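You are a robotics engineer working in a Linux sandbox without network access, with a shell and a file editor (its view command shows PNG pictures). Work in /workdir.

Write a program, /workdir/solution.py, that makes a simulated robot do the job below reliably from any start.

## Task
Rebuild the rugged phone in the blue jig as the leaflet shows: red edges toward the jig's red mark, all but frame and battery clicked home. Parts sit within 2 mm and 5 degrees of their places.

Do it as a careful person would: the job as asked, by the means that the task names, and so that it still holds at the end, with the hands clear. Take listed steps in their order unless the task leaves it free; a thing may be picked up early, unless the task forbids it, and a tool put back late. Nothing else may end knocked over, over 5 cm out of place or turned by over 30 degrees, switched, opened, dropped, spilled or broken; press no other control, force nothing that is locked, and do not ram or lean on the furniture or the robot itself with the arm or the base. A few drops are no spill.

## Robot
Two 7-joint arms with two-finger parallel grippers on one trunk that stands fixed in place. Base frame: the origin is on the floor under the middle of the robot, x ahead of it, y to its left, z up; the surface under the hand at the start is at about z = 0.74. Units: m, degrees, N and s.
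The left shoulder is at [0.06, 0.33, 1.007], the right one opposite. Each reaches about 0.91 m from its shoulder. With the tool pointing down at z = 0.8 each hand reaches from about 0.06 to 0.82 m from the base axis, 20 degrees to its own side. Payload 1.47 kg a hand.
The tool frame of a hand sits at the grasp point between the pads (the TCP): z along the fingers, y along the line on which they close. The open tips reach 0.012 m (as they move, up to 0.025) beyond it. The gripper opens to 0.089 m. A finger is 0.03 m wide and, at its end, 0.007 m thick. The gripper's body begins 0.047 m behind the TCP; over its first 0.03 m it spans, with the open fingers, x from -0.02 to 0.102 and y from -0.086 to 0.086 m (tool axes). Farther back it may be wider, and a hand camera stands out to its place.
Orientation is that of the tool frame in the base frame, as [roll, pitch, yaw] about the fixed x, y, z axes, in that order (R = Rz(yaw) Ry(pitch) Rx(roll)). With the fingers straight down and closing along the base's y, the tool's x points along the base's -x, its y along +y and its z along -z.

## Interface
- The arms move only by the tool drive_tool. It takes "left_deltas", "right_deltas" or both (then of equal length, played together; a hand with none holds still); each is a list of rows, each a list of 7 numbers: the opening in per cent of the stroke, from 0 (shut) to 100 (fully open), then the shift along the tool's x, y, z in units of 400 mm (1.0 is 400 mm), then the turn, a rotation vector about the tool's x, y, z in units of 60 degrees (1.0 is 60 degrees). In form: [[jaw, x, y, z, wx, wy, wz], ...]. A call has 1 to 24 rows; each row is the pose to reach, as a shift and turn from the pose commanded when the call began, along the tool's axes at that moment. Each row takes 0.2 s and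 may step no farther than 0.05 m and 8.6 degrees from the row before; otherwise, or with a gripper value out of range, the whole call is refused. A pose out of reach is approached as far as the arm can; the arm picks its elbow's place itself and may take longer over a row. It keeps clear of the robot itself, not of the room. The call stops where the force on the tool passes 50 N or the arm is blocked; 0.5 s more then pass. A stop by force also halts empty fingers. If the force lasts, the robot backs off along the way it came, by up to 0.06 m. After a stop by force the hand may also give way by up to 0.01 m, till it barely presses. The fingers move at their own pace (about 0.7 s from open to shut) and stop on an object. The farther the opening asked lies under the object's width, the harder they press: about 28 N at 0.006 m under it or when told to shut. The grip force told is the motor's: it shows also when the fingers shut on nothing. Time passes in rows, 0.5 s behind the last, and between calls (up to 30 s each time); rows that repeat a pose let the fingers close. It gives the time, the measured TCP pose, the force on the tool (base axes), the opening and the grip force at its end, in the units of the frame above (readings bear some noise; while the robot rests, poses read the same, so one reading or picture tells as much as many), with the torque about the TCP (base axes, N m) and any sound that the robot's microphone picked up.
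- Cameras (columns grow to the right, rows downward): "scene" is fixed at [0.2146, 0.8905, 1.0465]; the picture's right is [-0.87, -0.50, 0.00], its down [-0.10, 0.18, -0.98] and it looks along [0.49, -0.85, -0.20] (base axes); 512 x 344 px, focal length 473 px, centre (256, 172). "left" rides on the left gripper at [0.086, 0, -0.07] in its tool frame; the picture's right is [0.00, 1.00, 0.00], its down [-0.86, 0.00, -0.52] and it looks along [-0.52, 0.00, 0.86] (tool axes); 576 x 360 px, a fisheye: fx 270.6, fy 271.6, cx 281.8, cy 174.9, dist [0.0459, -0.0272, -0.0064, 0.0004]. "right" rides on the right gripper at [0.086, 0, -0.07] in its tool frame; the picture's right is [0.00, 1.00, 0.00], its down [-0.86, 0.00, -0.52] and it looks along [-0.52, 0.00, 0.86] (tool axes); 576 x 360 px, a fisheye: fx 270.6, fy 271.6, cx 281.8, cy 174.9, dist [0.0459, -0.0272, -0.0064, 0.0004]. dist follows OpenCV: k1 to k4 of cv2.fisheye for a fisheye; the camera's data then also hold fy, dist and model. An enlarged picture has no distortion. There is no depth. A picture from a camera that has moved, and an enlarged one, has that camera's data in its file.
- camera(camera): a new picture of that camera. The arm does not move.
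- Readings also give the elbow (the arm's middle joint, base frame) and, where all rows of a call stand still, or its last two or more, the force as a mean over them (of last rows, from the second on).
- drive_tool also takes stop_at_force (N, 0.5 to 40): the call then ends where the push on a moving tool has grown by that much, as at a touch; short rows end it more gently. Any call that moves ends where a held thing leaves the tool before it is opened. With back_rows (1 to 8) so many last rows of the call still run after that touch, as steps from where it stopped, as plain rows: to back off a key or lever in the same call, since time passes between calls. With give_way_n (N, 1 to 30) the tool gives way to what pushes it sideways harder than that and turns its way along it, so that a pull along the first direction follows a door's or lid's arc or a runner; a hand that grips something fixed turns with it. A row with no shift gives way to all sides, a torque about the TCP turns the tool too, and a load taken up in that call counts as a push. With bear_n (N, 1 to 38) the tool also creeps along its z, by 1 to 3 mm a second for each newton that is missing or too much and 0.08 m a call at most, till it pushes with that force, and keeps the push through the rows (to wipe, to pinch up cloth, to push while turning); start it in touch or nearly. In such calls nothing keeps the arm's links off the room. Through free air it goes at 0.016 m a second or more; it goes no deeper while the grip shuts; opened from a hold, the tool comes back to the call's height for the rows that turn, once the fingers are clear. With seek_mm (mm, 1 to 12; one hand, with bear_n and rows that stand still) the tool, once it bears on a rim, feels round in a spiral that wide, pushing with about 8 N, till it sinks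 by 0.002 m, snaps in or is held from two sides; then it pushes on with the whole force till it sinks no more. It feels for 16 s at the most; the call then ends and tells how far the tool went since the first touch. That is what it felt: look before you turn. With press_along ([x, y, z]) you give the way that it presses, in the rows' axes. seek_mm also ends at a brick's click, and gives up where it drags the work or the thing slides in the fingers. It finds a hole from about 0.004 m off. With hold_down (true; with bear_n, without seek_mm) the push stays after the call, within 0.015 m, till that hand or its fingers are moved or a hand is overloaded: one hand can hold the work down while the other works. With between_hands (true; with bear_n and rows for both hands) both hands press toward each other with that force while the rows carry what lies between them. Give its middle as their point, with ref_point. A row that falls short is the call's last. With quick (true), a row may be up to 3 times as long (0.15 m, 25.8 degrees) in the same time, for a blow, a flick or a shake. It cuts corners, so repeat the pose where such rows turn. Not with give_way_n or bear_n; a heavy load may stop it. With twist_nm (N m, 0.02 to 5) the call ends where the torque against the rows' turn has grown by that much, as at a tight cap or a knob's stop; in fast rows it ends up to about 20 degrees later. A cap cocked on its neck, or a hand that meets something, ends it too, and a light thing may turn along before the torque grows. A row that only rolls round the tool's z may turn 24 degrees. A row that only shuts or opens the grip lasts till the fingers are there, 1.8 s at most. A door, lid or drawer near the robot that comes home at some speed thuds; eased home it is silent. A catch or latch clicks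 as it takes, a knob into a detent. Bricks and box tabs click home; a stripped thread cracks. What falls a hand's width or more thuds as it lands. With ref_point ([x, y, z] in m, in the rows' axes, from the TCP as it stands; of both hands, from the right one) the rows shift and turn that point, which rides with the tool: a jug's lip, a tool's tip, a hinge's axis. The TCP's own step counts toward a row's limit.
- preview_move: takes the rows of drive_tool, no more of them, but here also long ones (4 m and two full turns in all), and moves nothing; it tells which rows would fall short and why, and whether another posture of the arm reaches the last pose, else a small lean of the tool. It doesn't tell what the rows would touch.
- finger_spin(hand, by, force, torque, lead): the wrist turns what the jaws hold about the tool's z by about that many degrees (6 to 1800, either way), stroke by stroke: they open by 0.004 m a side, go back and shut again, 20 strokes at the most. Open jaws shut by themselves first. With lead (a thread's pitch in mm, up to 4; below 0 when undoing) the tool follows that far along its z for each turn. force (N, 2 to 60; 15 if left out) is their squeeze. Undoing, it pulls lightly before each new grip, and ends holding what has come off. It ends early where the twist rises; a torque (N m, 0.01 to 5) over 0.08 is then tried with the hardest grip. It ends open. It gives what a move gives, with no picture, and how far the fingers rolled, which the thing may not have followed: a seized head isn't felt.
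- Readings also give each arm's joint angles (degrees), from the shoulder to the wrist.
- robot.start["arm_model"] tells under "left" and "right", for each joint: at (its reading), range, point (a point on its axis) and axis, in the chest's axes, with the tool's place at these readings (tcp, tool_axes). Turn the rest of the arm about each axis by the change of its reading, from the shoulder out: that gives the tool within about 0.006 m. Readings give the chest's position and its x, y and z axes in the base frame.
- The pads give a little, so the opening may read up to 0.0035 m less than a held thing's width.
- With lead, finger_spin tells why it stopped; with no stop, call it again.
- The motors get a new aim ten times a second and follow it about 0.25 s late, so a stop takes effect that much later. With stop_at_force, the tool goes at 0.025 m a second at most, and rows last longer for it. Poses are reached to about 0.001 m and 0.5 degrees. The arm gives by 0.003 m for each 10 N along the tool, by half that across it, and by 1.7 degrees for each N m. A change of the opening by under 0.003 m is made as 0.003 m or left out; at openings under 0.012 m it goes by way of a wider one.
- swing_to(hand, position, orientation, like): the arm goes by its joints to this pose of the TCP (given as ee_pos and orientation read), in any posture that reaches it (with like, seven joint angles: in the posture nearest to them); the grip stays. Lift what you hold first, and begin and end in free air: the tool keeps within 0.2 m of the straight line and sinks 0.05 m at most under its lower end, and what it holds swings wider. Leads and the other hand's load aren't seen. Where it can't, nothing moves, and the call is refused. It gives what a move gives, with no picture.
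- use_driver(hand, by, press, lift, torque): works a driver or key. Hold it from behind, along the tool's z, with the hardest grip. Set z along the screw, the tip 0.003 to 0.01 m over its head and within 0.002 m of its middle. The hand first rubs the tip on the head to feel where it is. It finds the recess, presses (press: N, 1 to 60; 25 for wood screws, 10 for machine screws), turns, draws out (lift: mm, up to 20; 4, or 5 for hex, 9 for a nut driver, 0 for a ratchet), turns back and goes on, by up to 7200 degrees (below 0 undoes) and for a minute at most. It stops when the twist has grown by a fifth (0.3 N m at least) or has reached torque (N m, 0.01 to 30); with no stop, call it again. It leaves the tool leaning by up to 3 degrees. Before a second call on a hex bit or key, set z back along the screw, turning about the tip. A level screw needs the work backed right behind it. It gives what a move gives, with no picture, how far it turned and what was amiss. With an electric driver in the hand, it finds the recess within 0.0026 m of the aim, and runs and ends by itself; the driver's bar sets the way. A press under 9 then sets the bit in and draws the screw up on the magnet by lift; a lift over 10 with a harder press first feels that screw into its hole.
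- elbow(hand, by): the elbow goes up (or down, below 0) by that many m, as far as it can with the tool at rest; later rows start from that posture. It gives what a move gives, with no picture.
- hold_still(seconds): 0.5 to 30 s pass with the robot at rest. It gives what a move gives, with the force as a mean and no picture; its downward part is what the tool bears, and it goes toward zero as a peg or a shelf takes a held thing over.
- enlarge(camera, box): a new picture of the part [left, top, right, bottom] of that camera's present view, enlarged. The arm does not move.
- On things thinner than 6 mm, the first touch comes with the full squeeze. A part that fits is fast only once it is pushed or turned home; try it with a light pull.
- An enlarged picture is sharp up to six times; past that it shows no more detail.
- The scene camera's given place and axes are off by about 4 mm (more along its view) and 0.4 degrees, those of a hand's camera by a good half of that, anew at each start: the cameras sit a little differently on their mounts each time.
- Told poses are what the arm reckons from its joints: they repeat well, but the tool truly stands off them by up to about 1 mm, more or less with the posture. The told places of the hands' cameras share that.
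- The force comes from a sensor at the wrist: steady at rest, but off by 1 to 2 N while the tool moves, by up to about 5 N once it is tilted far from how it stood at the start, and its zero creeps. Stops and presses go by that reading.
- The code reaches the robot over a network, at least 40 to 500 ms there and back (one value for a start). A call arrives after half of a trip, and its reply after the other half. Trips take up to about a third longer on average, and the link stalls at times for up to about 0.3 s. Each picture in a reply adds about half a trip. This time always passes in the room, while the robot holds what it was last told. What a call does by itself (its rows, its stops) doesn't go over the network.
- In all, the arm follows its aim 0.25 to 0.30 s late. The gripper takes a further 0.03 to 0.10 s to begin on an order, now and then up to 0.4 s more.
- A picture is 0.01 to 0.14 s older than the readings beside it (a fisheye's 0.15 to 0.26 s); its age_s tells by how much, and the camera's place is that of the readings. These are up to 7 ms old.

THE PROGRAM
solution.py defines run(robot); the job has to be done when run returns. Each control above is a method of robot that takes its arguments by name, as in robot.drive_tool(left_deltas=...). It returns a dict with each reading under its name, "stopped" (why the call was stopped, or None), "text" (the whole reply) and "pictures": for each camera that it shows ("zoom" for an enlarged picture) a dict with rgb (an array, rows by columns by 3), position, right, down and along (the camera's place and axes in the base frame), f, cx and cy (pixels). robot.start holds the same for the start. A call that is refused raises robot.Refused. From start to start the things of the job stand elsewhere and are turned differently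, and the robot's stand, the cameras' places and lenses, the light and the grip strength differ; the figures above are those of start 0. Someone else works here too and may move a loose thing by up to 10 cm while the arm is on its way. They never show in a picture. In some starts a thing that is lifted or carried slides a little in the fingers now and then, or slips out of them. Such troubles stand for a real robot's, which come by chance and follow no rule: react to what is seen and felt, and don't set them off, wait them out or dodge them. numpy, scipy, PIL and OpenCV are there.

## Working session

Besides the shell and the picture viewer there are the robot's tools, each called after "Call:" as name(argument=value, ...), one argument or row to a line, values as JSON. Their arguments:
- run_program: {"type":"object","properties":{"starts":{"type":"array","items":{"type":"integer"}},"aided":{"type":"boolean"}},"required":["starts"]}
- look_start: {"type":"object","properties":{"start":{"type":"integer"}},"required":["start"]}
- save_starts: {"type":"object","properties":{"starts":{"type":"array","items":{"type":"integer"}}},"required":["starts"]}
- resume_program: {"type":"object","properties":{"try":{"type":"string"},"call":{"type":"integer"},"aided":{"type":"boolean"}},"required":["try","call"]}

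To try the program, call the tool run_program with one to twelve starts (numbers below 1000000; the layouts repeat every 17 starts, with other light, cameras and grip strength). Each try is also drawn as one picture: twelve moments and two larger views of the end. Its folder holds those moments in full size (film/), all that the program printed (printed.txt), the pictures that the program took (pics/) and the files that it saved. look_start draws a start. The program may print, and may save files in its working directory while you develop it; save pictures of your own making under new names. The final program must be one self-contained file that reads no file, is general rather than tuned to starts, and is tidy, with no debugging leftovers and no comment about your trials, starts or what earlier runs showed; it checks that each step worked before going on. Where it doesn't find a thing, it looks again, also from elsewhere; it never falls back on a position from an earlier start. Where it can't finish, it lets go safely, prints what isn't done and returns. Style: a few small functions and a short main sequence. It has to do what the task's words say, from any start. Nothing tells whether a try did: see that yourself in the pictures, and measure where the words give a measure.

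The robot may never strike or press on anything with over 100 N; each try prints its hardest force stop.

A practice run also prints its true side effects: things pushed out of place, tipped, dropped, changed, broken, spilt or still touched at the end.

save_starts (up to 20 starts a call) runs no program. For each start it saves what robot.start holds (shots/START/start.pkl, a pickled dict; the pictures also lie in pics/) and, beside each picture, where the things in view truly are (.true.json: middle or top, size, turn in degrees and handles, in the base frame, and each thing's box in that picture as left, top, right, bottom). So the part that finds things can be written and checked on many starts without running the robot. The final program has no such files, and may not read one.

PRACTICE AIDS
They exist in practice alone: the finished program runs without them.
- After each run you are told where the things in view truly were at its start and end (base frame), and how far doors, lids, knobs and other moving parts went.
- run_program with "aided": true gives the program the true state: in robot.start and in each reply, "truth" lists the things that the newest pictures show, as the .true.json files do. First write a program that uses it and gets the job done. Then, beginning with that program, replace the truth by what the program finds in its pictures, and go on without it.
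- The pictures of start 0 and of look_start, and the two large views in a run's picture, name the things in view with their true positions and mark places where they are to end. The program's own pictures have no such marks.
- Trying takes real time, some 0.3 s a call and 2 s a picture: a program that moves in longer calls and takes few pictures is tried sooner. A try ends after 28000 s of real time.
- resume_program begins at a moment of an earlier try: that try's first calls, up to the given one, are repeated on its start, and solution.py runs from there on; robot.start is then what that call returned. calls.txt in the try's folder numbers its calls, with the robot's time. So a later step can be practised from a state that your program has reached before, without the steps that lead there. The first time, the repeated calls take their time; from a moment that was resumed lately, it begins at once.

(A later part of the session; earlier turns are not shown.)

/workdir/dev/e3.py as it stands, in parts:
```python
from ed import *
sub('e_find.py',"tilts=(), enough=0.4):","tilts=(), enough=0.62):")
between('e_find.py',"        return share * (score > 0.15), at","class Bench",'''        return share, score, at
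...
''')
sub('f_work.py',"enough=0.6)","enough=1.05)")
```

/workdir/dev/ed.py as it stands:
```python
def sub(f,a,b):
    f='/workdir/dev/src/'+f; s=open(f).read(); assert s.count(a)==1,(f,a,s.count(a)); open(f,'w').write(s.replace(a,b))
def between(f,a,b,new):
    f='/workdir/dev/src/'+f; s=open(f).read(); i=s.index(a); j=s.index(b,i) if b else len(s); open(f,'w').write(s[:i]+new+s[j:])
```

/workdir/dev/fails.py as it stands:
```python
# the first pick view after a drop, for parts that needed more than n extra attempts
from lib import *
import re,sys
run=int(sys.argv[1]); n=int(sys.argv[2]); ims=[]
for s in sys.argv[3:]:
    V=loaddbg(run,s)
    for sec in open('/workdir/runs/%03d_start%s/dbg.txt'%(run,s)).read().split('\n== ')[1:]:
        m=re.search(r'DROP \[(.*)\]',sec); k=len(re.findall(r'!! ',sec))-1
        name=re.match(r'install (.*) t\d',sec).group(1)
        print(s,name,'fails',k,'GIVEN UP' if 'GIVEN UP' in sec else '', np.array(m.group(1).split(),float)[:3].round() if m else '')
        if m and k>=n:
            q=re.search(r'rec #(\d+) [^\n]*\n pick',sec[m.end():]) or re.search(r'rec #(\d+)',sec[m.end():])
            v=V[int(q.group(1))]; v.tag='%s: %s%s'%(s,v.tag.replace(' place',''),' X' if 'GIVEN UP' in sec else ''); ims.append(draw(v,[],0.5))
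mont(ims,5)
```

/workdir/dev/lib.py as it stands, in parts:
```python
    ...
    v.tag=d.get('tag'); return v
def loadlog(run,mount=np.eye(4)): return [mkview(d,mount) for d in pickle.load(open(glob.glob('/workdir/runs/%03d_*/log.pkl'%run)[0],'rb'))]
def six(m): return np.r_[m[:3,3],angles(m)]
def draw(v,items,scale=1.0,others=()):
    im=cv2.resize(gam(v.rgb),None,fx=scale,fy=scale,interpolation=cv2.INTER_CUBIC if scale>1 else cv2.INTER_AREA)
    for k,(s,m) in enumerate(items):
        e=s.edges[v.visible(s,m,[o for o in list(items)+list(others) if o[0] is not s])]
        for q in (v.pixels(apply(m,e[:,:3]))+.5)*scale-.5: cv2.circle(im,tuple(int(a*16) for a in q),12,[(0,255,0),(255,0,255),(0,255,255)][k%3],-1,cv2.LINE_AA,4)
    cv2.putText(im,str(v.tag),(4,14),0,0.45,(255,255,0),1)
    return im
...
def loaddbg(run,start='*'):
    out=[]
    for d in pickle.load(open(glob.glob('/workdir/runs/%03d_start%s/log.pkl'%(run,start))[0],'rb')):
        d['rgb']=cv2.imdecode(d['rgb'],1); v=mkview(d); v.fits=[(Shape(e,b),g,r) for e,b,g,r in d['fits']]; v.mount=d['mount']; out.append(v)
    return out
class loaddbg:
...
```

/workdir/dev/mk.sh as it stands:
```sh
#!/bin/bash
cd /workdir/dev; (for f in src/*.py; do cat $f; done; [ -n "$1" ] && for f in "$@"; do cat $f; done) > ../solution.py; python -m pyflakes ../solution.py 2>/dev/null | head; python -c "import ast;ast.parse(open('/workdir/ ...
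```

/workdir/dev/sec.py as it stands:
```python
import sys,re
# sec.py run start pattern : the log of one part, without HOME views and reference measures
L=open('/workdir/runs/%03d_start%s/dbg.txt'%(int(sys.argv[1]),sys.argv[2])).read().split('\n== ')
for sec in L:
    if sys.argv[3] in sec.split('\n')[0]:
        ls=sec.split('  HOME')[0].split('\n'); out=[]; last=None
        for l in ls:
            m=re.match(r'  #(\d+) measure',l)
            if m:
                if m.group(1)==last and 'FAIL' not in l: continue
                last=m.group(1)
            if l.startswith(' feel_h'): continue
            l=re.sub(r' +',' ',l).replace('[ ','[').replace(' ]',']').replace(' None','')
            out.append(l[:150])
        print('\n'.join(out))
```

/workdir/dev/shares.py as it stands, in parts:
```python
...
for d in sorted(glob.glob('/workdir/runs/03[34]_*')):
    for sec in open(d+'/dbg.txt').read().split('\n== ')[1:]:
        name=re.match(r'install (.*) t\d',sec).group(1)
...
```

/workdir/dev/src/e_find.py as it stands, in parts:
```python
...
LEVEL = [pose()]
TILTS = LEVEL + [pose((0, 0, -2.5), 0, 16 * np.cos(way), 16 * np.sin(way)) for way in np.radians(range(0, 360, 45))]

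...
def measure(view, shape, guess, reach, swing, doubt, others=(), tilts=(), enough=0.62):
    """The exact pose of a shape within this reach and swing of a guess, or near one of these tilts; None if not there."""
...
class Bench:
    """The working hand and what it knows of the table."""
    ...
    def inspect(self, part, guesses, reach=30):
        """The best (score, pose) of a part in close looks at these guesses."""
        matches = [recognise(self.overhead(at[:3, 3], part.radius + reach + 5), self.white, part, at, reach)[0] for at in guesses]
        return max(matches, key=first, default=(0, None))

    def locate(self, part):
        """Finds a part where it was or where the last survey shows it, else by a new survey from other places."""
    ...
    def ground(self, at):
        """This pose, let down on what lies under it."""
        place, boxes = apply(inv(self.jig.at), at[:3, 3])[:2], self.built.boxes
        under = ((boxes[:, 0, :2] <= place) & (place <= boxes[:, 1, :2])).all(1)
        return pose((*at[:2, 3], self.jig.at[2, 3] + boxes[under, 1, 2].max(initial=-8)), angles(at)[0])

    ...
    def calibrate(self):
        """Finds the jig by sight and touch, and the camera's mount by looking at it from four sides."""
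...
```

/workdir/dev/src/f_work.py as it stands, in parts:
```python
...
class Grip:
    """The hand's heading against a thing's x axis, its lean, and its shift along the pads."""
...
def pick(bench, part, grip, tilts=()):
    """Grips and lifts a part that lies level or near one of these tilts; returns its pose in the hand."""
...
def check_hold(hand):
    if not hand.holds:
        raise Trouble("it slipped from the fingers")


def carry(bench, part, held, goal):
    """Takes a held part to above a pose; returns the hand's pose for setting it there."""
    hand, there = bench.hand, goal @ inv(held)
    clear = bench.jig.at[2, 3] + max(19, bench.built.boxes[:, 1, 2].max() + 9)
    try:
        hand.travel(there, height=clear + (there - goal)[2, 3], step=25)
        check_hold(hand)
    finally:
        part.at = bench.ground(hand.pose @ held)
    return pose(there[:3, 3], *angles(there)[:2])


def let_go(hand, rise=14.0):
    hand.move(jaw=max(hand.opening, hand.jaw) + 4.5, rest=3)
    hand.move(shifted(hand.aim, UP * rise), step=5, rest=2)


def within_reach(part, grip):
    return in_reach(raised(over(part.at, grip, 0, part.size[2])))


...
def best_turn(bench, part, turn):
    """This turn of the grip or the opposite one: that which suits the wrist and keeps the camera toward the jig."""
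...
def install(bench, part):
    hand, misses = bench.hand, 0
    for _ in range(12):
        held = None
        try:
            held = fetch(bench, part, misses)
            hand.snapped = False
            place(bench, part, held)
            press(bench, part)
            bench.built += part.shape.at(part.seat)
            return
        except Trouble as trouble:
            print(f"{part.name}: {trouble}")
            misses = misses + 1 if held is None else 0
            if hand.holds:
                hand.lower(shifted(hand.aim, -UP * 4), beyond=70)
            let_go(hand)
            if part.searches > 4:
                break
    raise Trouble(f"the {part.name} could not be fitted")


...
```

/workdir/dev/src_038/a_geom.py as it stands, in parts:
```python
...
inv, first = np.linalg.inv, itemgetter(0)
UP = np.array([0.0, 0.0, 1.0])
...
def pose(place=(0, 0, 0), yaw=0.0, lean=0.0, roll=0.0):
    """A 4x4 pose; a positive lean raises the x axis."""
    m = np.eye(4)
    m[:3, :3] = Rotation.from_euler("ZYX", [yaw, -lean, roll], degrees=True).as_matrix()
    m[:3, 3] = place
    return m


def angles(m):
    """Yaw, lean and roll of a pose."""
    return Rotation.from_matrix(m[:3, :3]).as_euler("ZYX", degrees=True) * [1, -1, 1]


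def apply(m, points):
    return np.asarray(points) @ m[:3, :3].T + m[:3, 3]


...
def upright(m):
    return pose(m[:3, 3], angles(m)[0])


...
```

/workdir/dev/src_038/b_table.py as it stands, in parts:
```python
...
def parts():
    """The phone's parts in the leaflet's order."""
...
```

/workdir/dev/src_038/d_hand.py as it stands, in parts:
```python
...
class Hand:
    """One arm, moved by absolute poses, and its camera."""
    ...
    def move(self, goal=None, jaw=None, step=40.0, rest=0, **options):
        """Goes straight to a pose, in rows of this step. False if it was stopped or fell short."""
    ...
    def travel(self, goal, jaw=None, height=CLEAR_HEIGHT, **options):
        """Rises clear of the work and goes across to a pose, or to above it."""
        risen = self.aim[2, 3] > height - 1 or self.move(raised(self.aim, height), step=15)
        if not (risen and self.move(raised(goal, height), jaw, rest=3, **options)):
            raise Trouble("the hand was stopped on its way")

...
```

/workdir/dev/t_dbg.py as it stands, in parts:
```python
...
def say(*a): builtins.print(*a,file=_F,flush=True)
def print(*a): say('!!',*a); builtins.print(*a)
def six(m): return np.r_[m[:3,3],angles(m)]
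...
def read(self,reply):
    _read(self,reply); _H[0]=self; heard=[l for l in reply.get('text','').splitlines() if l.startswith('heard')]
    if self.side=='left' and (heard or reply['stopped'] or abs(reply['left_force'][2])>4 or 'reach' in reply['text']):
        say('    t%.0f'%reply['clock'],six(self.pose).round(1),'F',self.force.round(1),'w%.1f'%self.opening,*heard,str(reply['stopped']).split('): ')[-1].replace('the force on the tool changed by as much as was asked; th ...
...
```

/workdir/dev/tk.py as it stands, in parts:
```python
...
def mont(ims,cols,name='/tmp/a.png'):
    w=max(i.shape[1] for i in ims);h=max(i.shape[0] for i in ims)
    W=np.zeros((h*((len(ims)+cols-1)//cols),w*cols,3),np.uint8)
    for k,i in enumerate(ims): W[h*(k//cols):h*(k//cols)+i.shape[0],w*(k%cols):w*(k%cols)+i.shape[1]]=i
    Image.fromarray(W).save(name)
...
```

```bash
cd /workdir/dev; python fails.py 38 3 13 0 3 | tr '\n' ';' | sed 's/  */ /g'; echo; f(){ python sec.py 38 $1 "$2" | sed -n '/DROP/,$p' | grep -v "^ z \|rec all\|^ loosen\|^ stage" | sed 's/np.float64//g; s/ t[0-9]* J \[[^]]*\]//' | cut -c1-115 | head -$3; echo; }; f 13 logic 44
```

```text
13 screen frame fails 1 [ 0. -0. -1.];13 logic board fails 7 GIVEN UP [-55. 37. -1.];0 screen frame fails 0 [-25. -65. -8.];0 logic board fails 2 [-134. 32. -8.];0 charging board fails 0 [-138. -32. -8.];0 wide camera fails 6 GIVEN UP [145. 18. -8.];0 earpiece fails 12 GIVEN UP [83. 7. 4.];0 main camera fails 6 GIVEN UP [110. -7. -8.];0 large shield fails 2 [136. -30. -8.];0 small shield fails 5 [160. -69. -8.];0 vibration motor fails 0 [ 61. -66. -8.];0 loudspeaker fails 0 [111. -79. -8.];0 thick battery fails 1 [-51. 93. -8.];0 back shell fails 2 [ -3. -30. -1.];0 lens cover fails 0 [ 138. -138. -8.];0 finger sensor fails 0 [42.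 19. 19.];0 card hatch fails 1 [ 47. -19. 20.];3 screen frame fails 0 [ -8. -88. -8.];3 logic board fails 0 [-34. 2. 5.];3 charging board fails 2 [-83. -19. 4.];3 wide camera fails 6 GIVEN UP [139. 37. -8.];3 earpiece fails 6 GIVEN UP [180. -10. -8.];3 main camera fails 6 GIVEN UP [166. 25. -8.];3 large shield fails 2 [113. -10. -8.];3 small shield fails 6 GIVEN UP [179. -62. -8.];3 vibration motor fails 5 [-55. 14. 9.];3 loudspeaker fails 2 [129. -61. -8.];3 thick battery fails 2 [-71. -67. -8.];3 back shell fails 2 [ 0. -0. 14.];3 lens cover fails 9 [ 96. -60. -8.];3 finger sensor fails 2 [ 78. -59. -8.];3 card hatch fails 6 GIVEN UP [ 122. -167. -8.];
 DROP [-54.7 36.78 -0.73 0.55 0.03 -0.]
!! logic board: DROP
 rec #35 0.41 [470. 139. 752. 91.]
 rec #52 0.52 [471. 139. 751. 93.]
 pick logic board Grip(turn=0.0, lean=0.0, shift=0.0)
 t361 [470.2 138.9 781.7 91.4 0.1 0.1] F [-0.1 0. 0.3] w0.0 touch
 #53 measure FAILED 0.22 0.34
!! logic board: it is not where it was seen
 rec #54 0.46 [470. 139. 753. 95.]
 rec #71 0.54 [471. 140. 751. 93.]
 pick logic board Grip(turn=0.0, lean=0.0, shift=0.0)
 t442 [470.6 138.7 781.3 94.5 0.2 -0.] F [-0.3 0.4 1.4] w0.0 touch
 #72 measure FAILED 0.22 0.33
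!! logic board: it is not where it was seen
 rec #73 0.47 [471. 140. 752. 93.]
 rec #90 0.52 [470. 139. 751. 94.]
 pick logic board Grip(turn=270, lean=0.0, shift=(-11.5))
 t524 [459.4 138.8 781.4 2.8 0.1 0.2] F [-0.4 0.3 1.2] w0.0 touch
 #92 measure FAILED 0.28 0.38
!! logic board: it is not where it was seen
 rec #93 0.48 [470. 140. 753. 94.]
 rec #110 0.54 [471. 139. 751. 93.]
 pick logic board Grip(turn=360, lean=0.0, shift=(-11.5))
 t610 [470.8 128.7 781.4 93.6 0.1 0.1] F [-0.1 -0.2 1.5] w0.0 touch
 #112 measure [471.21 140.15 750.96 92.97 0.26 -23.69] d [0.43 -0.88 -1.64 -0.82] 0.30 0.48
 t621 [461.4 127.1 773.9 93. 0.2 -23.7] F [0.7 0.4 1.7] w57.2 touch
 t623 [460.9 126.1 775.5 92.9 0.1 -24.1] F [-3. 0.2 6.4] w43.2
!! logic board: it was not gripped
 rec #113 0.48 [470. 138. 751. 94.]
 rec #130 0.53 [471. 137. 751. 95.]
 pick logic board Grip(turn=270, lean=0.0, shift=(11.5))
 t706 [482.7 138.8 786.6 3.5 -0. -0.2] F [-0.3 0.3 1.6] w0.0 touch
 #132 measure FAILED 0.23 0.35
!! logic board: it is not where it was seen
!! GIVEN UP logic board
!! Stopped: the logic board could not be fitted. Not fitted: logic board, charging board, wide camera, earpiece, ma
real 643.9759438037872 cpu 121.218631795
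```

View /tmp/a.png

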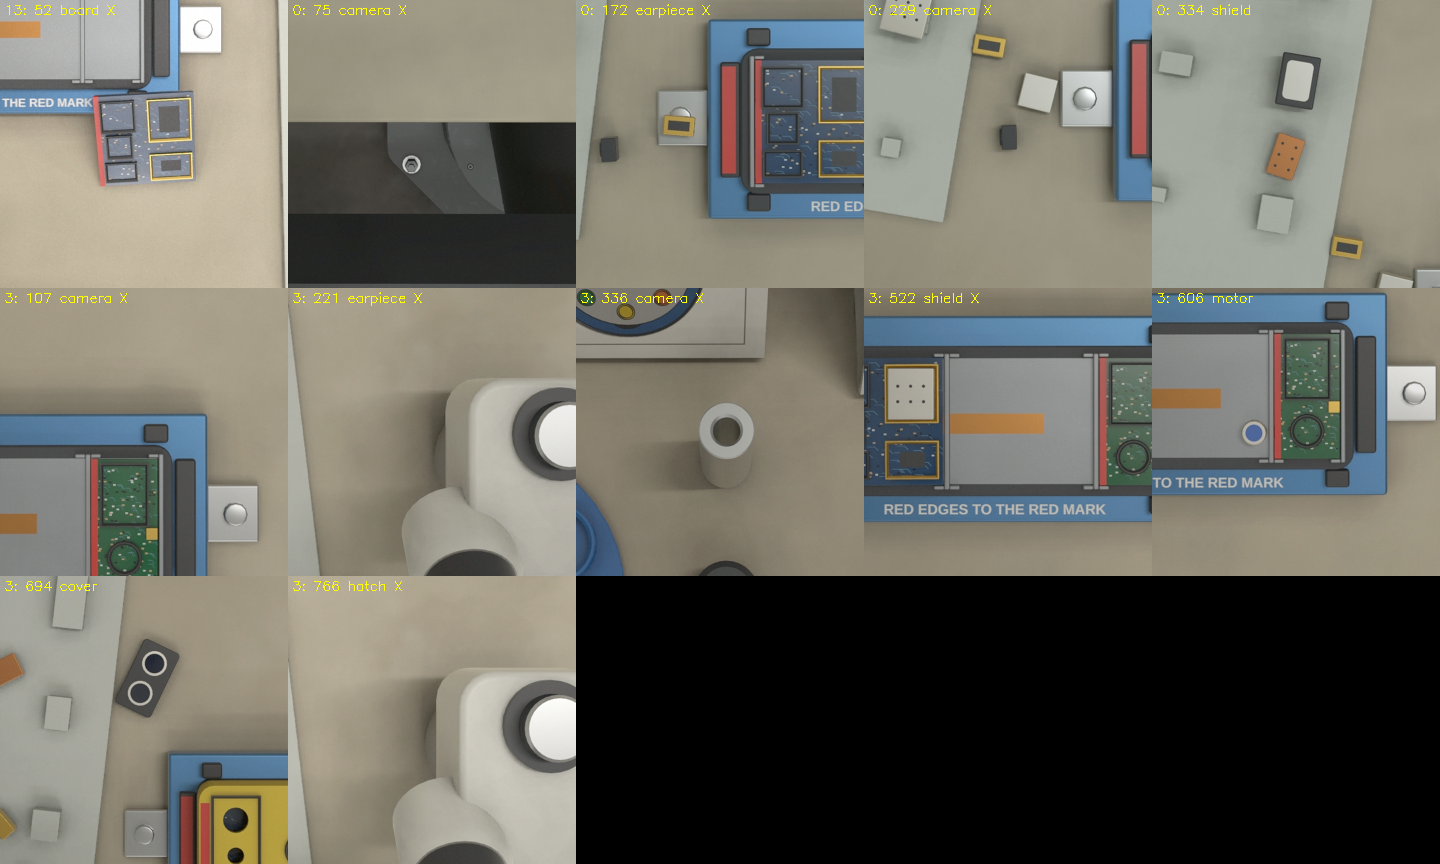

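```bash
cd /workdir/dev; cat > t_exp.py <<'E'


import random
_rng=random.Random(); _DROP=[None]
_row=Hand.row
def row(self,goal):
    if _DROP[0] is not None and np.linalg.norm(goal[:2,3]-_DROP[0][0])<=_DROP[0][1]:
        _DROP[1:]=[goal]; self.jaw=self.opening+5; _DROP[0]=None
    return _row(self,goal)
Hand.row=row
def _run(robot):
    b=Bench(robot); h=b.hand; b.calibrate(); _rng.seed(int(b.white[0]*1000)); n=_rng.randrange(3)
    for part in [p for p in parts() if p.radius<22]:
        try:
            b.locate(part)
            if not within_reach(part,Grip(part.turn)): continue
            a0=part.at.copy()
            for rep in range(3):
                held=pick(b,part,Grip(best_turn(b,part,part.turn)))
                n+=1; step,low=[(25,0),(8,0),(8,1)][n%3]
                src=h.pose@held; tgt=b.jig.at@pose((57,0,0)) if rep%2==0 or np.linalg.norm((src-a0)[:2,3])<60 else a0
                d=np.linalg.norm((tgt-src)[:2,3]); f=_rng.uniform(0.1,0.85)*d
                hz=b.jig.at[2,3]+(10 if low else 24.5)-held[2,3]
                h.move(pose((*h.aim[:2,3],hz),h.heading),step=15); a=h.aim; there=a[:2,3]+(tgt-src)[:2,3]; k=1-(f-step*2)/d
                _DROP[:]=[(there,f)]; h.move(pose((*(a[:2,3]+k*(there-a[:2,3])),hz),h.heading),step=step)
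                if _DROP[0] is not None: _DROP[:]=[None,h.pose]; h.move(jaw=h.opening+5,rest=2)
                part.at=b.ground(_DROP[1]@held); p0=part.at
                s,at=b.inspect(part,[part.at],45)
                say('EXP',part.name.replace(' ','_'),step,low,'%.2f'%s,len(LOG)-1,six(inv(b.jig.at)@p0)[:2].round(),'off %.0f'%np.linalg.norm((at-p0)[:2,3]))
                if s<0.5: break
                part.at=at
        except Trouble as t:
            say('!!',part.name,t); let_go(h)
E
./mk.sh t_dbg.py t_exp.py
```

```text
(no output)
```

Call:
run_program(
  starts=[3,13,16,4,6],
  aided=true,
)

```text
start 3: the program ran to its end; ended at 738 s after 324 calls; force stops 0; side effects: none; picture: runs/039_start3/film.png
truly, at the start (base frame, m): screen frame middle [0.628, 0.201, 0.744], turned -92.0 degrees; thick battery middle [0.692, 0.048, 0.755], turned -83.0 degrees; logic board middle [0.518, 0.028, 0.753], turned -83.0 degrees; charging board middle [0.603, 0.038, 0.753], turned -83.0 degrees; main camera middle [0.484, 0.419, 0.754], turned -96.0 degrees; wide camera middle [0.479, 0.367, 0.754], turned -96.0 degrees; earpiece middle [0.54, 0.413, 0.754], turned -96.0 degrees; large shield middle [0.535, 0.362, 0.753], turned -96.0 degrees; small shield middle [0.596, 0.407, 0.753], turned -96.0 degrees; loudspeaker middle [0.59, 0.356, 0.754], turned -96.0 degrees; vibration motor middle [0.652, 0.401, 0.754], turned -96.0 degrees; back shell middle [0.721, 0.193, 0.747], turned -81.0 degrees; lens cover middle [0.646, 0.35, 0.753], turned -96.0 degrees; finger sensor middle [0.707, 0.396, 0.753], turned -96.0 degrees; card hatch middle [0.702, 0.344, 0.753], turned -96.0 degrees; microscope head middle [0.564, -0.085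, 0.8], turned -90.0 degrees
truly, at the end (base frame, m): screen frame middle [0.628, 0.201, 0.744], turned -92.0 degrees; thick battery middle [0.692, 0.048, 0.755], turned -83.0 degrees; logic board middle [0.518, 0.028, 0.753], turned -83.0 degrees; charging board middle [0.603, 0.038, 0.753], turned -83.0 degrees; main camera middle [0.506, 0.324, 0.745], turned -82.0 degrees; wide camera middle [0.505, 0.308, 0.743], turned -4.0 degrees; earpiece middle [0.517, 0.341, 0.75], turned -95.0 degrees; large shield middle [0.533, 0.395, 0.746], turned 69.0 degrees; small shield middle [0.571, 0.38, 0.75], turned 82.0 degrees; loudspeaker middle [0.555, 0.307, 0.743], turned -92.0 degrees; vibration motor middle [0.534, 0.324, 0.744], turned -134.0 degrees; back shell middle [0.721, 0.193, 0.747], turned -81.0 degrees; lens cover middle [0.595, 0.314, 0.744], turned -143.0 degrees; finger sensor middle [0.552, 0.288, 0.758], turned -97.0 degrees; card hatch middle [0.581, 0.286, 0.749], turned -63.0 degrees; long parts board middle [0.593, 0.381, 0.745], turned -96.0 degrees

start 13: the program ran to its end; ended at 694 s after 301 calls; force stops 0; side effects: none; picture: runs/039_start13/film.png
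truly, at the start (base frame, m): screen frame middle [0.636, 0.182, 0.744], turned -93.0 degrees; thick battery middle [0.616, 0.034, 0.755], turned -89.0 degrees; logic board middle [0.441, 0.03, 0.753], turned -89.0 degrees; charging board middle [0.526, 0.032, 0.753], turned -89.0 degrees; main camera middle [0.491, 0.395, 0.754], turned -83.0 degrees; wide camera middle [0.497, 0.344, 0.754], turned -83.0 degrees; earpiece middle [0.546, 0.403, 0.754], turned -83.0 degrees; large shield middle [0.553, 0.351, 0.753], turned -83.0 degrees; small shield middle [0.602, 0.41, 0.753], turned -83.0 degrees; loudspeaker middle [0.609, 0.358, 0.754], turned -83.0 degrees; vibration motor middle [0.657, 0.417, 0.754], turned -83.0 degrees; back shell middle [0.732, 0.2, 0.747], turned -92.0 degrees; lens cover middle [0.664, 0.365, 0.753], turned -83.0 degrees; finger sensor middle [0.713, 0.424, 0.753], turned -83.0 degrees; card hatch middle [0.72, 0.372, 0.753], turned -83.0 degrees; microscope head middle [0.564, -0.085, 0.8], turned -90.0 degrees
truly, at the end (base frame, m): screen frame middle [0.636, 0.182, 0.744], turned -93.0 degrees; thick battery middle [0.616, 0.034, 0.755], turned -89.0 degrees; logic board middle [0.441, 0.03, 0.753], turned -89.0 degrees; charging board middle [0.526, 0.032, 0.753], turned -89.0 degrees; main camera middle [0.504, 0.334, 0.751], turned 112.0 degrees; wide camera middle [0.536, 0.324, 0.749], turned 4.0 degrees; earpiece middle [0.566, 0.311, 0.743], turned 20.0 degrees; large shield middle [0.554, 0.31, 0.746], turned -163.0 degrees; small shield middle [0.581, 0.343, 0.746], turned -75.0 degrees; loudspeaker middle [0.58, 0.323, 0.748], turned -35.0 degrees; back shell middle [0.732, 0.2, 0.747], turned -92.0 degrees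; lens cover middle [0.607, 0.301, 0.742], turned 42.0 degrees; finger sensor middle [0.632, 0.323, 0.742], turned 15.0 degrees; card hatch middle [0.595, 0.3, 0.747], turned -56.0 degrees; long parts board middle [0.605, 0.384, 0.745], turned -83.0 degrees; screw pot middle [0.568, 0.497, 0.752], turned -90.0 degrees

start 16: the program ran to its end; ended at 672 s after 269 calls; force stops 0; side effects: none; picture: runs/039_start16/film.png
truly, at the start (base frame, m): screen frame middle [0.388, 0.239, 0.744], turned 96.0 degrees; thick battery middle [0.631, 0.069, 0.755], turned -90.0 degrees; logic board middle [0.456, 0.069, 0.753], turned -90.0 degrees; charging board middle [0.541, 0.069, 0.753], turned -90.0 degrees; main camera middle [0.503, 0.469, 0.754], turned -92.0 degrees; wide camera middle [0.502, 0.417, 0.754], turned -92.0 degrees; earpiece middle [0.559, 0.467, 0.754], turned -92.0 degrees; large shield middle [0.558, 0.415, 0.753], turned -92.0 degrees; small shield middle [0.615, 0.465, 0.753], turned -92.0 degrees; loudspeaker middle [0.614, 0.413, 0.754], turned -92.0 degrees; back shell middle [0.691, 0.222, 0.747], turned -5.0 degrees; lens cover middle [0.67, 0.412, 0.753], turned -92.0 degrees; card hatch middle [0.726, 0.41, 0.753], turned -92.0 degrees; microscope head middle [0.564, -0.035, 0.8], turned -90.0 degrees; screw pot middle [0.506, 0.547, 0.752], turned -90.0 degrees; pot lid middle [0.475, 0.6, 0.744], turned -90.0 degrees
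truly, at the end (base frame, m): screen frame middle [0.388, 0.239, 0.744], turned 96.0 degrees; thick battery middle [0.631, 0.069, 0.755], turned -90.0 degrees; logic board middle [0.456, 0.069, 0.753], turned -90.0 degrees; charging board middle [0.541, 0.069, 0.753], turned -90.0 degrees; main camera middle [0.542, 0.369, 0.745], turned -158.0 degrees; wide camera middle [0.513, 0.398, 0.749], turned 97.0 degrees; earpiece middle [0.541, 0.456, 0.748], turned 128.0 degrees; large shield middle [0.54, 0.352, 0.751], turned -49.0 degrees; small shield middle [0.604, 0.439, 0.746], turned -177.0 degrees; loudspeaker middle [0.577, 0.374, 0.743], turned -155.0 degrees; back shell middle [0.691, 0.222, 0.747], turned -5.0 degrees; lens cover middle [0.673, 0.325, 0.742], turned -110.0 degrees; card hatch middle [0.644, 0.373, 0.742], turned -93.0 degrees; long parts board middle [0.615, 0.439, 0.745], turned -92.0 degrees; screw pot middle [0.63, 0.547, 0.752], turned -90.0 degrees; top knob middle [0.692, 0.547, 0.75], turned -90.0 degrees

start 4: the program ran to its end; ended at 604 s after 234 calls; force stops 0; side effects: none; picture: runs/039_start4/film.png
truly, at the start (base frame, m): screen frame middle [0.644, 0.23, 0.744], turned -94.0 degrees; thick battery middle [0.682, 0.026, 0.755], turned -94.0 degrees; logic board middle [0.508, 0.038, 0.753], turned -94.0 degrees; charging board middle [0.593, 0.032, 0.753], turned -94.0 degrees; main camera middle [0.439, 0.416, 0.754], turned -91.0 degrees; wide camera middle [0.438, 0.364, 0.754], turned -91.0 degrees; earpiece middle [0.495, 0.415, 0.754], turned -91.0 degrees; large shield middle [0.494, 0.363, 0.753], turned -91.0 degrees; small shield middle [0.551, 0.414, 0.753], turned -91.0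 degrees; loudspeaker middle [0.55, 0.362, 0.754], turned -91.0 degrees; vibration motor middle [0.607, 0.413, 0.754], turned -91.0 degrees; back shell middle [0.737, 0.209, 0.747], turned -86.0 degrees; lens cover middle [0.606, 0.361, 0.753], turned -91.0 degrees; finger sensor middle [0.663, 0.412, 0.753], turned -91.0 degrees; card hatch middle [0.662, 0.36, 0.753], turned -91.0 degrees; screw pot middle [0.506, 0.497, 0.752], turned -90.0 degrees
truly, at the end (base frame, m): screen frame middle [0.644, 0.23, 0.744], turned -94.0 degrees; thick battery middle [0.682, 0.026, 0.755], turned -94.0 degrees; logic board middle [0.508, 0.038, 0.753], turned -94.0 degrees; charging board middle [0.593, 0.032, 0.753], turned -94.0 degrees; main camera middle [0.458, 0.326, 0.743], turned -120.0 degrees; wide camera middle [0.507, 0.274, 0.757], turned 175.0 degrees; earpiece middle [0.517, 0.313, 0.747], turned 82.0 degrees; large shield middle [0.508, 0.327, 0.748], turned -103.0 degrees; small shield middle [0.545, 0.316, 0.742], turned -79.0 degrees; loudspeaker middle [0.595, 0.303, 0.743], turned -56.0 degrees; vibration motor middle [0.572, 0.377, 0.747], turned 171.0 degrees; back shell middle [0.737, 0.209, 0.747], turned -86.0 degrees; lens cover middle [0.59, 0.297, 0.749], turned -110.0 degrees; finger sensor middle [0.628, 0.375, 0.746], turned -90.0 degrees; card hatch middle [0.595, 0.32, 0.747], turned -105.0 degrees; long parts board middle [0.551, 0.388, 0.745], turned -91.0 degrees

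start 6: the program ran to its end; ended at 711 s after 295 calls; force stops 0; side effects: none; picture: runs/039_start6/film.png
truly, at the start (base frame, m): screen frame middle [0.418, 0.213, 0.744], turned 59.0 degrees; thick battery middle [0.671, 0.028, 0.755], turned -89.0 degrees; logic board middle [0.496, 0.025, 0.753], turned -89.0 degrees; charging board middle [0.581, 0.026, 0.753], turned -89.0 degrees; main camera middle [0.487, 0.429, 0.754], turned -91.0 degrees; wide camera middle [0.487, 0.377, 0.754], turned -91.0 degrees; earpiece middle [0.543, 0.428, 0.754], turned -91.0 degrees; large shield middle [0.543, 0.376, 0.753], turned -91.0 degrees; small shield middle [0.599, 0.428, 0.753], turned -91.0 degrees; loudspeaker middle [0.599, 0.376, 0.754], turned -91.0 degrees; back shell middle [0.712, 0.249, 0.747], turned -95.0 degrees; lens cover middle [0.655, 0.375, 0.753], turned -91.0 degrees; finger sensor middle [0.711, 0.426, 0.753], turned -91.0 degrees; card hatch middle [0.711, 0.374, 0.753], turned -91.0 degrees; microscope head middle [0.564, -0.085, 0.8], turned -90.0 degrees; narrow parts board middle [0.586, 0.026, 0.745], turned -89.0 degrees
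truly, at the end (base frame, m):
```

```bash
cd /workdir/dev; cat > exp.py <<'E'
from lib import *
import re,sys
run=int(sys.argv[1]); rows={}
for d in sorted(glob.glob('/workdir/runs/%03d_*'%run)):
    s=d.split('start')[1]; V=loaddbg(run,s)
    for m in re.finditer(r'EXP (\S+) (\d+) (\d) ([-\d.]+) (\d+) \[(.*)\] off (\d+)',open(d+'/dbg.txt').read()):
        name,step,low,sc,idx,_,off=m.groups(); rows.setdefault((step,low),[]).append((float(sc),name,s,int(idx),int(off)))
ims=[]
for k,r in rows.items():
    bad=[x for x in r if x[0]<0.5]; print(k,len(r),'low score',len(bad),[b[1] for b in bad],'offsets',sorted(x[4] for x in r if x[0]>=0.5))
    for b in bad:
        v=loaddbg(run,b[2])[b[3]]; v.tag='%s/%s %s'%(*k,b[1]); im=draw(v,[],0.6); c=im.shape[0]//2; im2=im[c-105:c+105,c-105:c+105].copy(); cv2.putText(im2,v.tag,(2,12),0,0.42,(255,255,0),1); ims.append(im2)
mont(ims,7)
E
python exp.py 39
```

```text
('8', '0') 19 low score 14 ['wide_camera', 'large_shield', 'earpiece', 'small_shield', 'loudspeaker', 'earpiece', 'small_shield', 'vibration_motor', 'finger_sensor', 'main_camera', 'vibration_motor', 'finger_sensor', 'small_shield', 'lens_cover'] offsets [9, 9, 10, 14, 35]
('8', '1') 20 low score 8 ['small_shield', 'loudspeaker', 'main_camera', 'wide_camera', 'large_shield', 'loudspeaker', 'earpiece', 'finger_sensor'] offsets [7, 7, 8, 8, 8, 10, 10, 11, 19, 21, 26, 38]
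('25', '0') 20 low score 12 ['main_camera', 'lens_cover', 'wide_camera', 'large_shield', 'finger_sensor', 'large_shield', 'earpiece', 'lens_cover', 'wide_camera', 'large_shield', 'loudspeaker', 'card_hatch'] offsets [6, 7, 21, 21, 23, 23, 30, 54]
```

View /tmp/a.png

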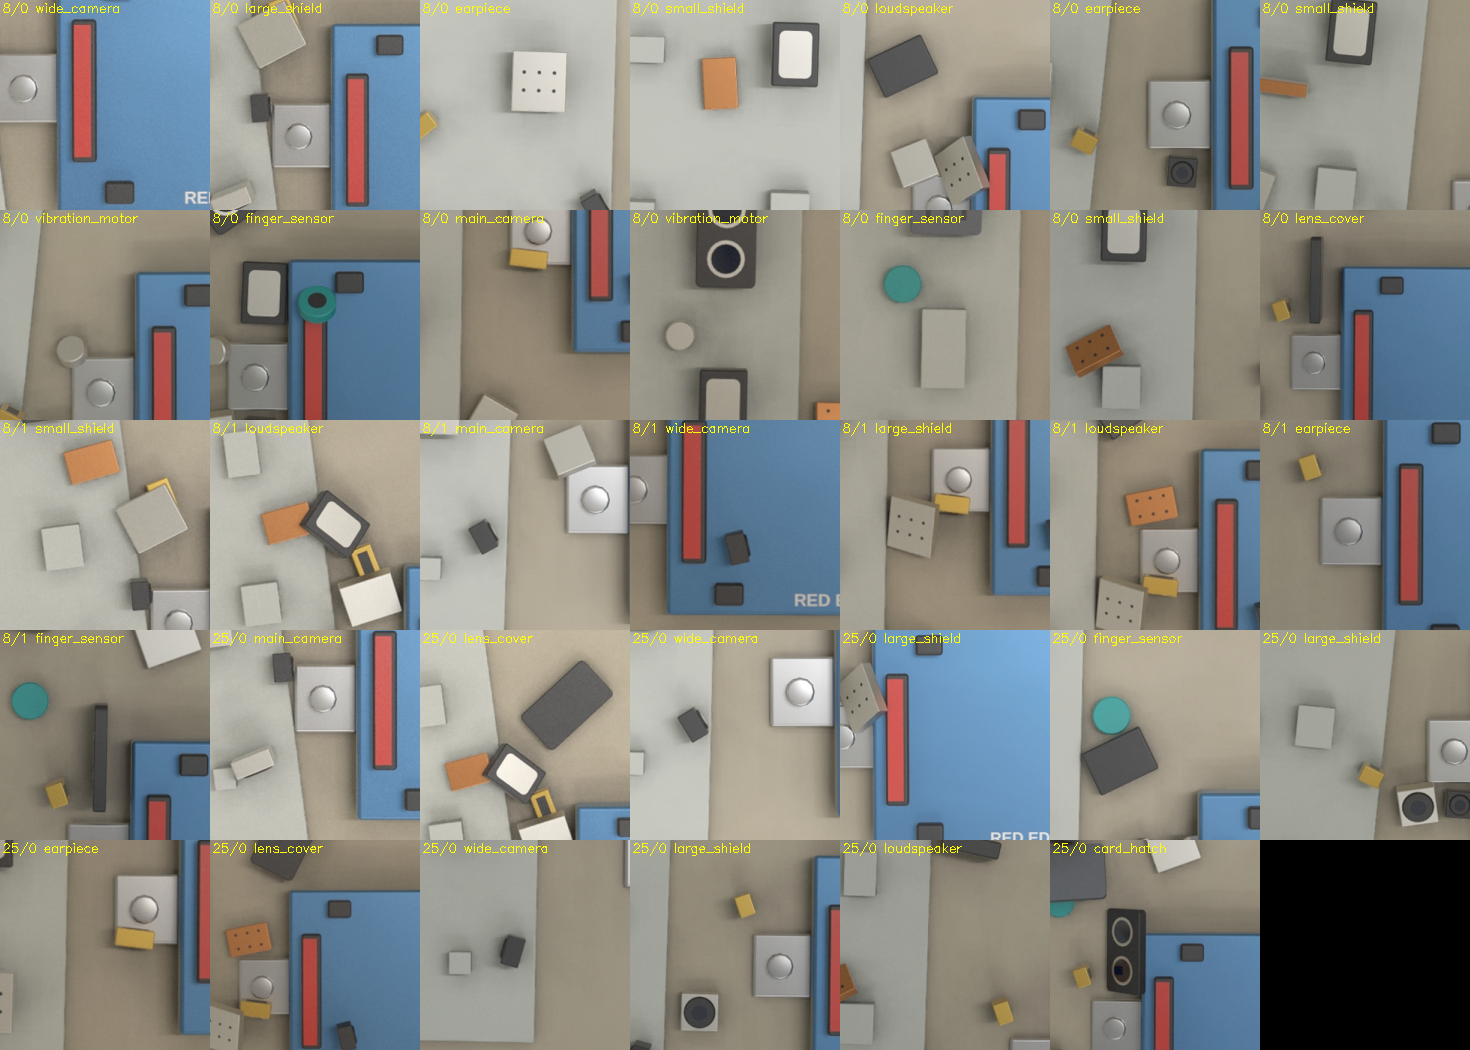

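```bash
cd /workdir/dev; cat > tilt.py <<'E'
from lib import *
import time
P={p.name:p for p in parts()}
def ring(a,n,o=0): return [pose((0,0,-a/6.5),0,a*np.cos(w),a*np.sin(w)) for w in np.radians(np.arange(o,360,360/n))]
_f=fit; B=[]
def fit(*a,**k):
    r=_f(*a,**k); B.append(r[1]); return r
ims=[]
for run,s,name,idx in [(38,13,'logic board',[92,112,132]),(37,0,'back shell',[306]),(37,13,'card hatch',[355]),(36,13,'charging board',[75])]:
    V=loaddbg(run,s)
    for i in idx:
        v=V[i]; g=upright(v.fits[0][1]); out=[]
        for T in (TILTS,LEVEL+ring(12,8)+ring(24,12),LEVEL+ring(9,8)+ring(18,12)+ring(27,16)):
            B.clear(); t=time.time(); at=measure(v,P[name].shape,g,8,6,(1,1,.1,2,.1,.1),tilts=T,enough=1.05)
            out.append('%.1fs %.2f %s'%(time.time()-t,max(B),None if at is None else six(inv(g)@at).round()))
        print(name,i,' | '.join(out)); ims.append(draw(v,[] if at is None else [(P[name].shape,at)],0.45))
mont(ims,6)
E
python tilt.py | sed 's/  */ /g'
```

```text
Traceback (most recent call last):
  File "/workdir/dev/tilt.py", line 15, in <module>
    out.append('%.1fs %.2f %s'%(time.time()-t,max(B),None if at is None else six(inv(g)@at).round()))
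                                              ~~~^^^
ValueError: max() iterable argument is empty
```

View /tmp/a.png

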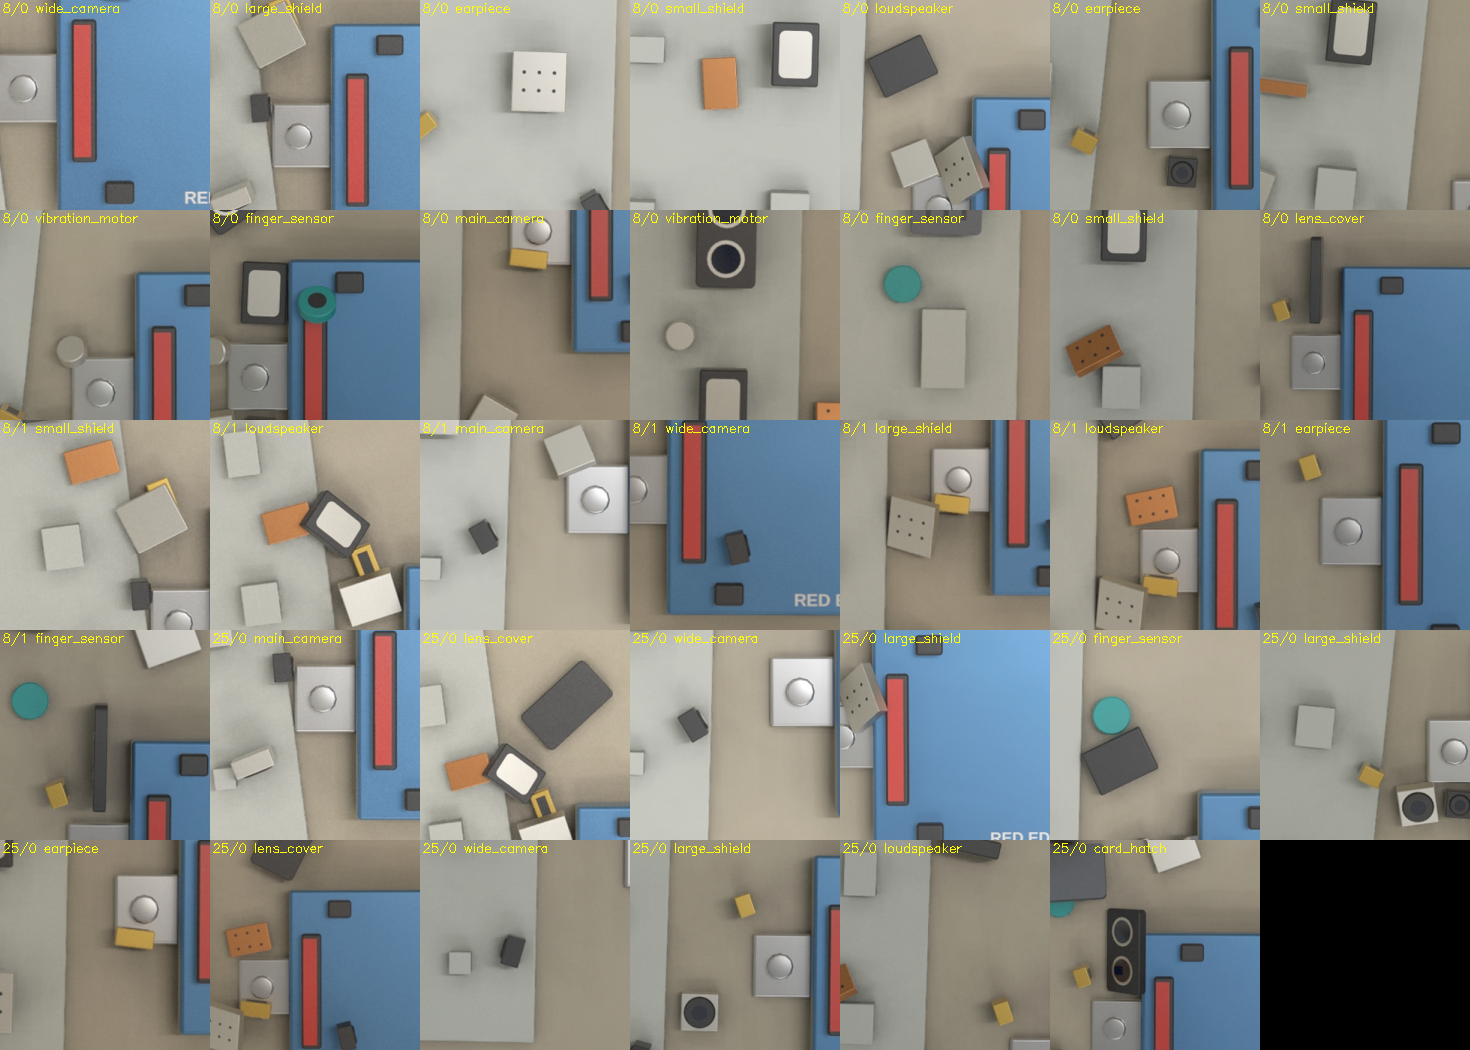

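```bash
cd /workdir/dev; sed -i 's/^ims=\[\]/import lib; lib.fit=fit; ims=[]/' tilt.py; python tilt.py | sed 's/  */ /g'
```

```text
logic board 92 2.2s 0.51 None | 4.8s 0.90 [ 0. -1. -1. 0. -0. -24.] | 8.2s 0.72 [ 0. -0. -2. 0. 0. -25.]
logic board 112 1.9s 0.90 [ 0. -1. -2. -1. 0. -24.] | 4.7s 0.91 [ 0. -1. -2. -1. 0. -24.] | 7.9s 0.93 [ 0. -1. -2. -1. 0. -24.]
logic board 132 2.0s 0.56 None | 4.6s 0.95 [ 1. 1. -7. -0. -0. -23.] | 7.7s 0.94 [ 1. 1. -7. -0. -0. -23.]
back shell 306 4.0s 0.94 [-1. 7. -1. 0. -0. 29.] | 8.6s 0.94 [-1. 7. -1. 0. -0. 29.] | 15.0s 0.94 [-1. 7. -1. 0. -0. 29.]
card hatch 355 0.8s 0.89 [-1. 1. 0. -0. -0. 22.] | 1.6s 0.91 [ 0. 0. -2. 0. 1. 23.] | 2.6s 0.91 [ 0. 0. -2. -0. 1. 23.]
charging board 75 1.0s 0.84 [ 1. 1. -0. 1. 0. 0.] | 2.3s 0.84 [ 1. 1. -0. 1. 0. 0.] | 4.3s 0.85 [ 1. 1. -0. 1. 0. 0.]
```

```bash
cd /workdir/dev; cat > e4.py <<'E'
from ed import *
sub('e_find.py',"TILTS = LEVEL + [pose((0, 0, -2.5), 0, 16 * np.cos(way), 16 * np.sin(way)) for way in np.radians(range(0, 360, 45))]",
"""TILTS = LEVEL + [pose(-UP * tilt / 6.5, 0, tilt * np.cos(way), tilt * np.sin(way))
                 for tilt in (12, 24) for way in np.radians(range(0, 360, 720 // tilt))]""")
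between('f_work.py','def carry(','def let_go(','''def carry(bench, part, held, goal):
    """Takes a held part to above a pose, keeping low till it nears the phone; returns the hand's pose for that."""
    hand, there = bench.hand, goal @ inv(held)
    path = np.linspace((hand.aim @ held)[:3, 3], goal[:3, 3], 20)
    near = (abs(apply(inv(bench.jig.at), path))[:, :2] < np.add((94, 50), part.radius)).all(1)
    low_way = (path[max(0, near.argmax() - 1)] - path[0]) * [1, 1, 0]
    floor = bench.jig.at[2, 3] + (there - goal)[2, 3]
    try:
        hand.travel(pose(hand.aim[:3, 3] + low_way, hand.heading, angles(there)[1]), height=floor + 12.5, step=12)
        hand.travel(there, height=floor + max(15, bench.built.boxes[:, 1, 2].max() + 8), step=12)
        check_hold(hand)
    finally:
        part.at = bench.ground(hand.pose @ held)
    return pose(there[:3, 3], *angles(there)[:2])


''')
sub('f_work.py',"part.searches > 4","part.searches > 6")
E
python e4.py; ./mk.sh t_dbg.py; rm -rf src_040; cp -r src src_040; grep -n "def place" -A8 src/f_work.py
```

```text
164:def place(bench, part, held):
165-    """Lines a held part up over its seat, sets it down, corrects what is still amiss, and lets go."""
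166-    hand, seat = bench.hand, bench.jig.at @ pose(part.seat)
167-    hand.lower(shifted(carry(bench, part, held, shifted(seat, UP * part.rest)), UP * 8))
168-    bench.level()
169-    for touches in range(5):
170-        check_hold(hand)
171-        at, seat = compare(bench, part, hand.pose @ held, 6, (1, 1, 0.1, 0.4, 0.3, 0.3))
172-        at = hand.pose @ held if at is None else at
```

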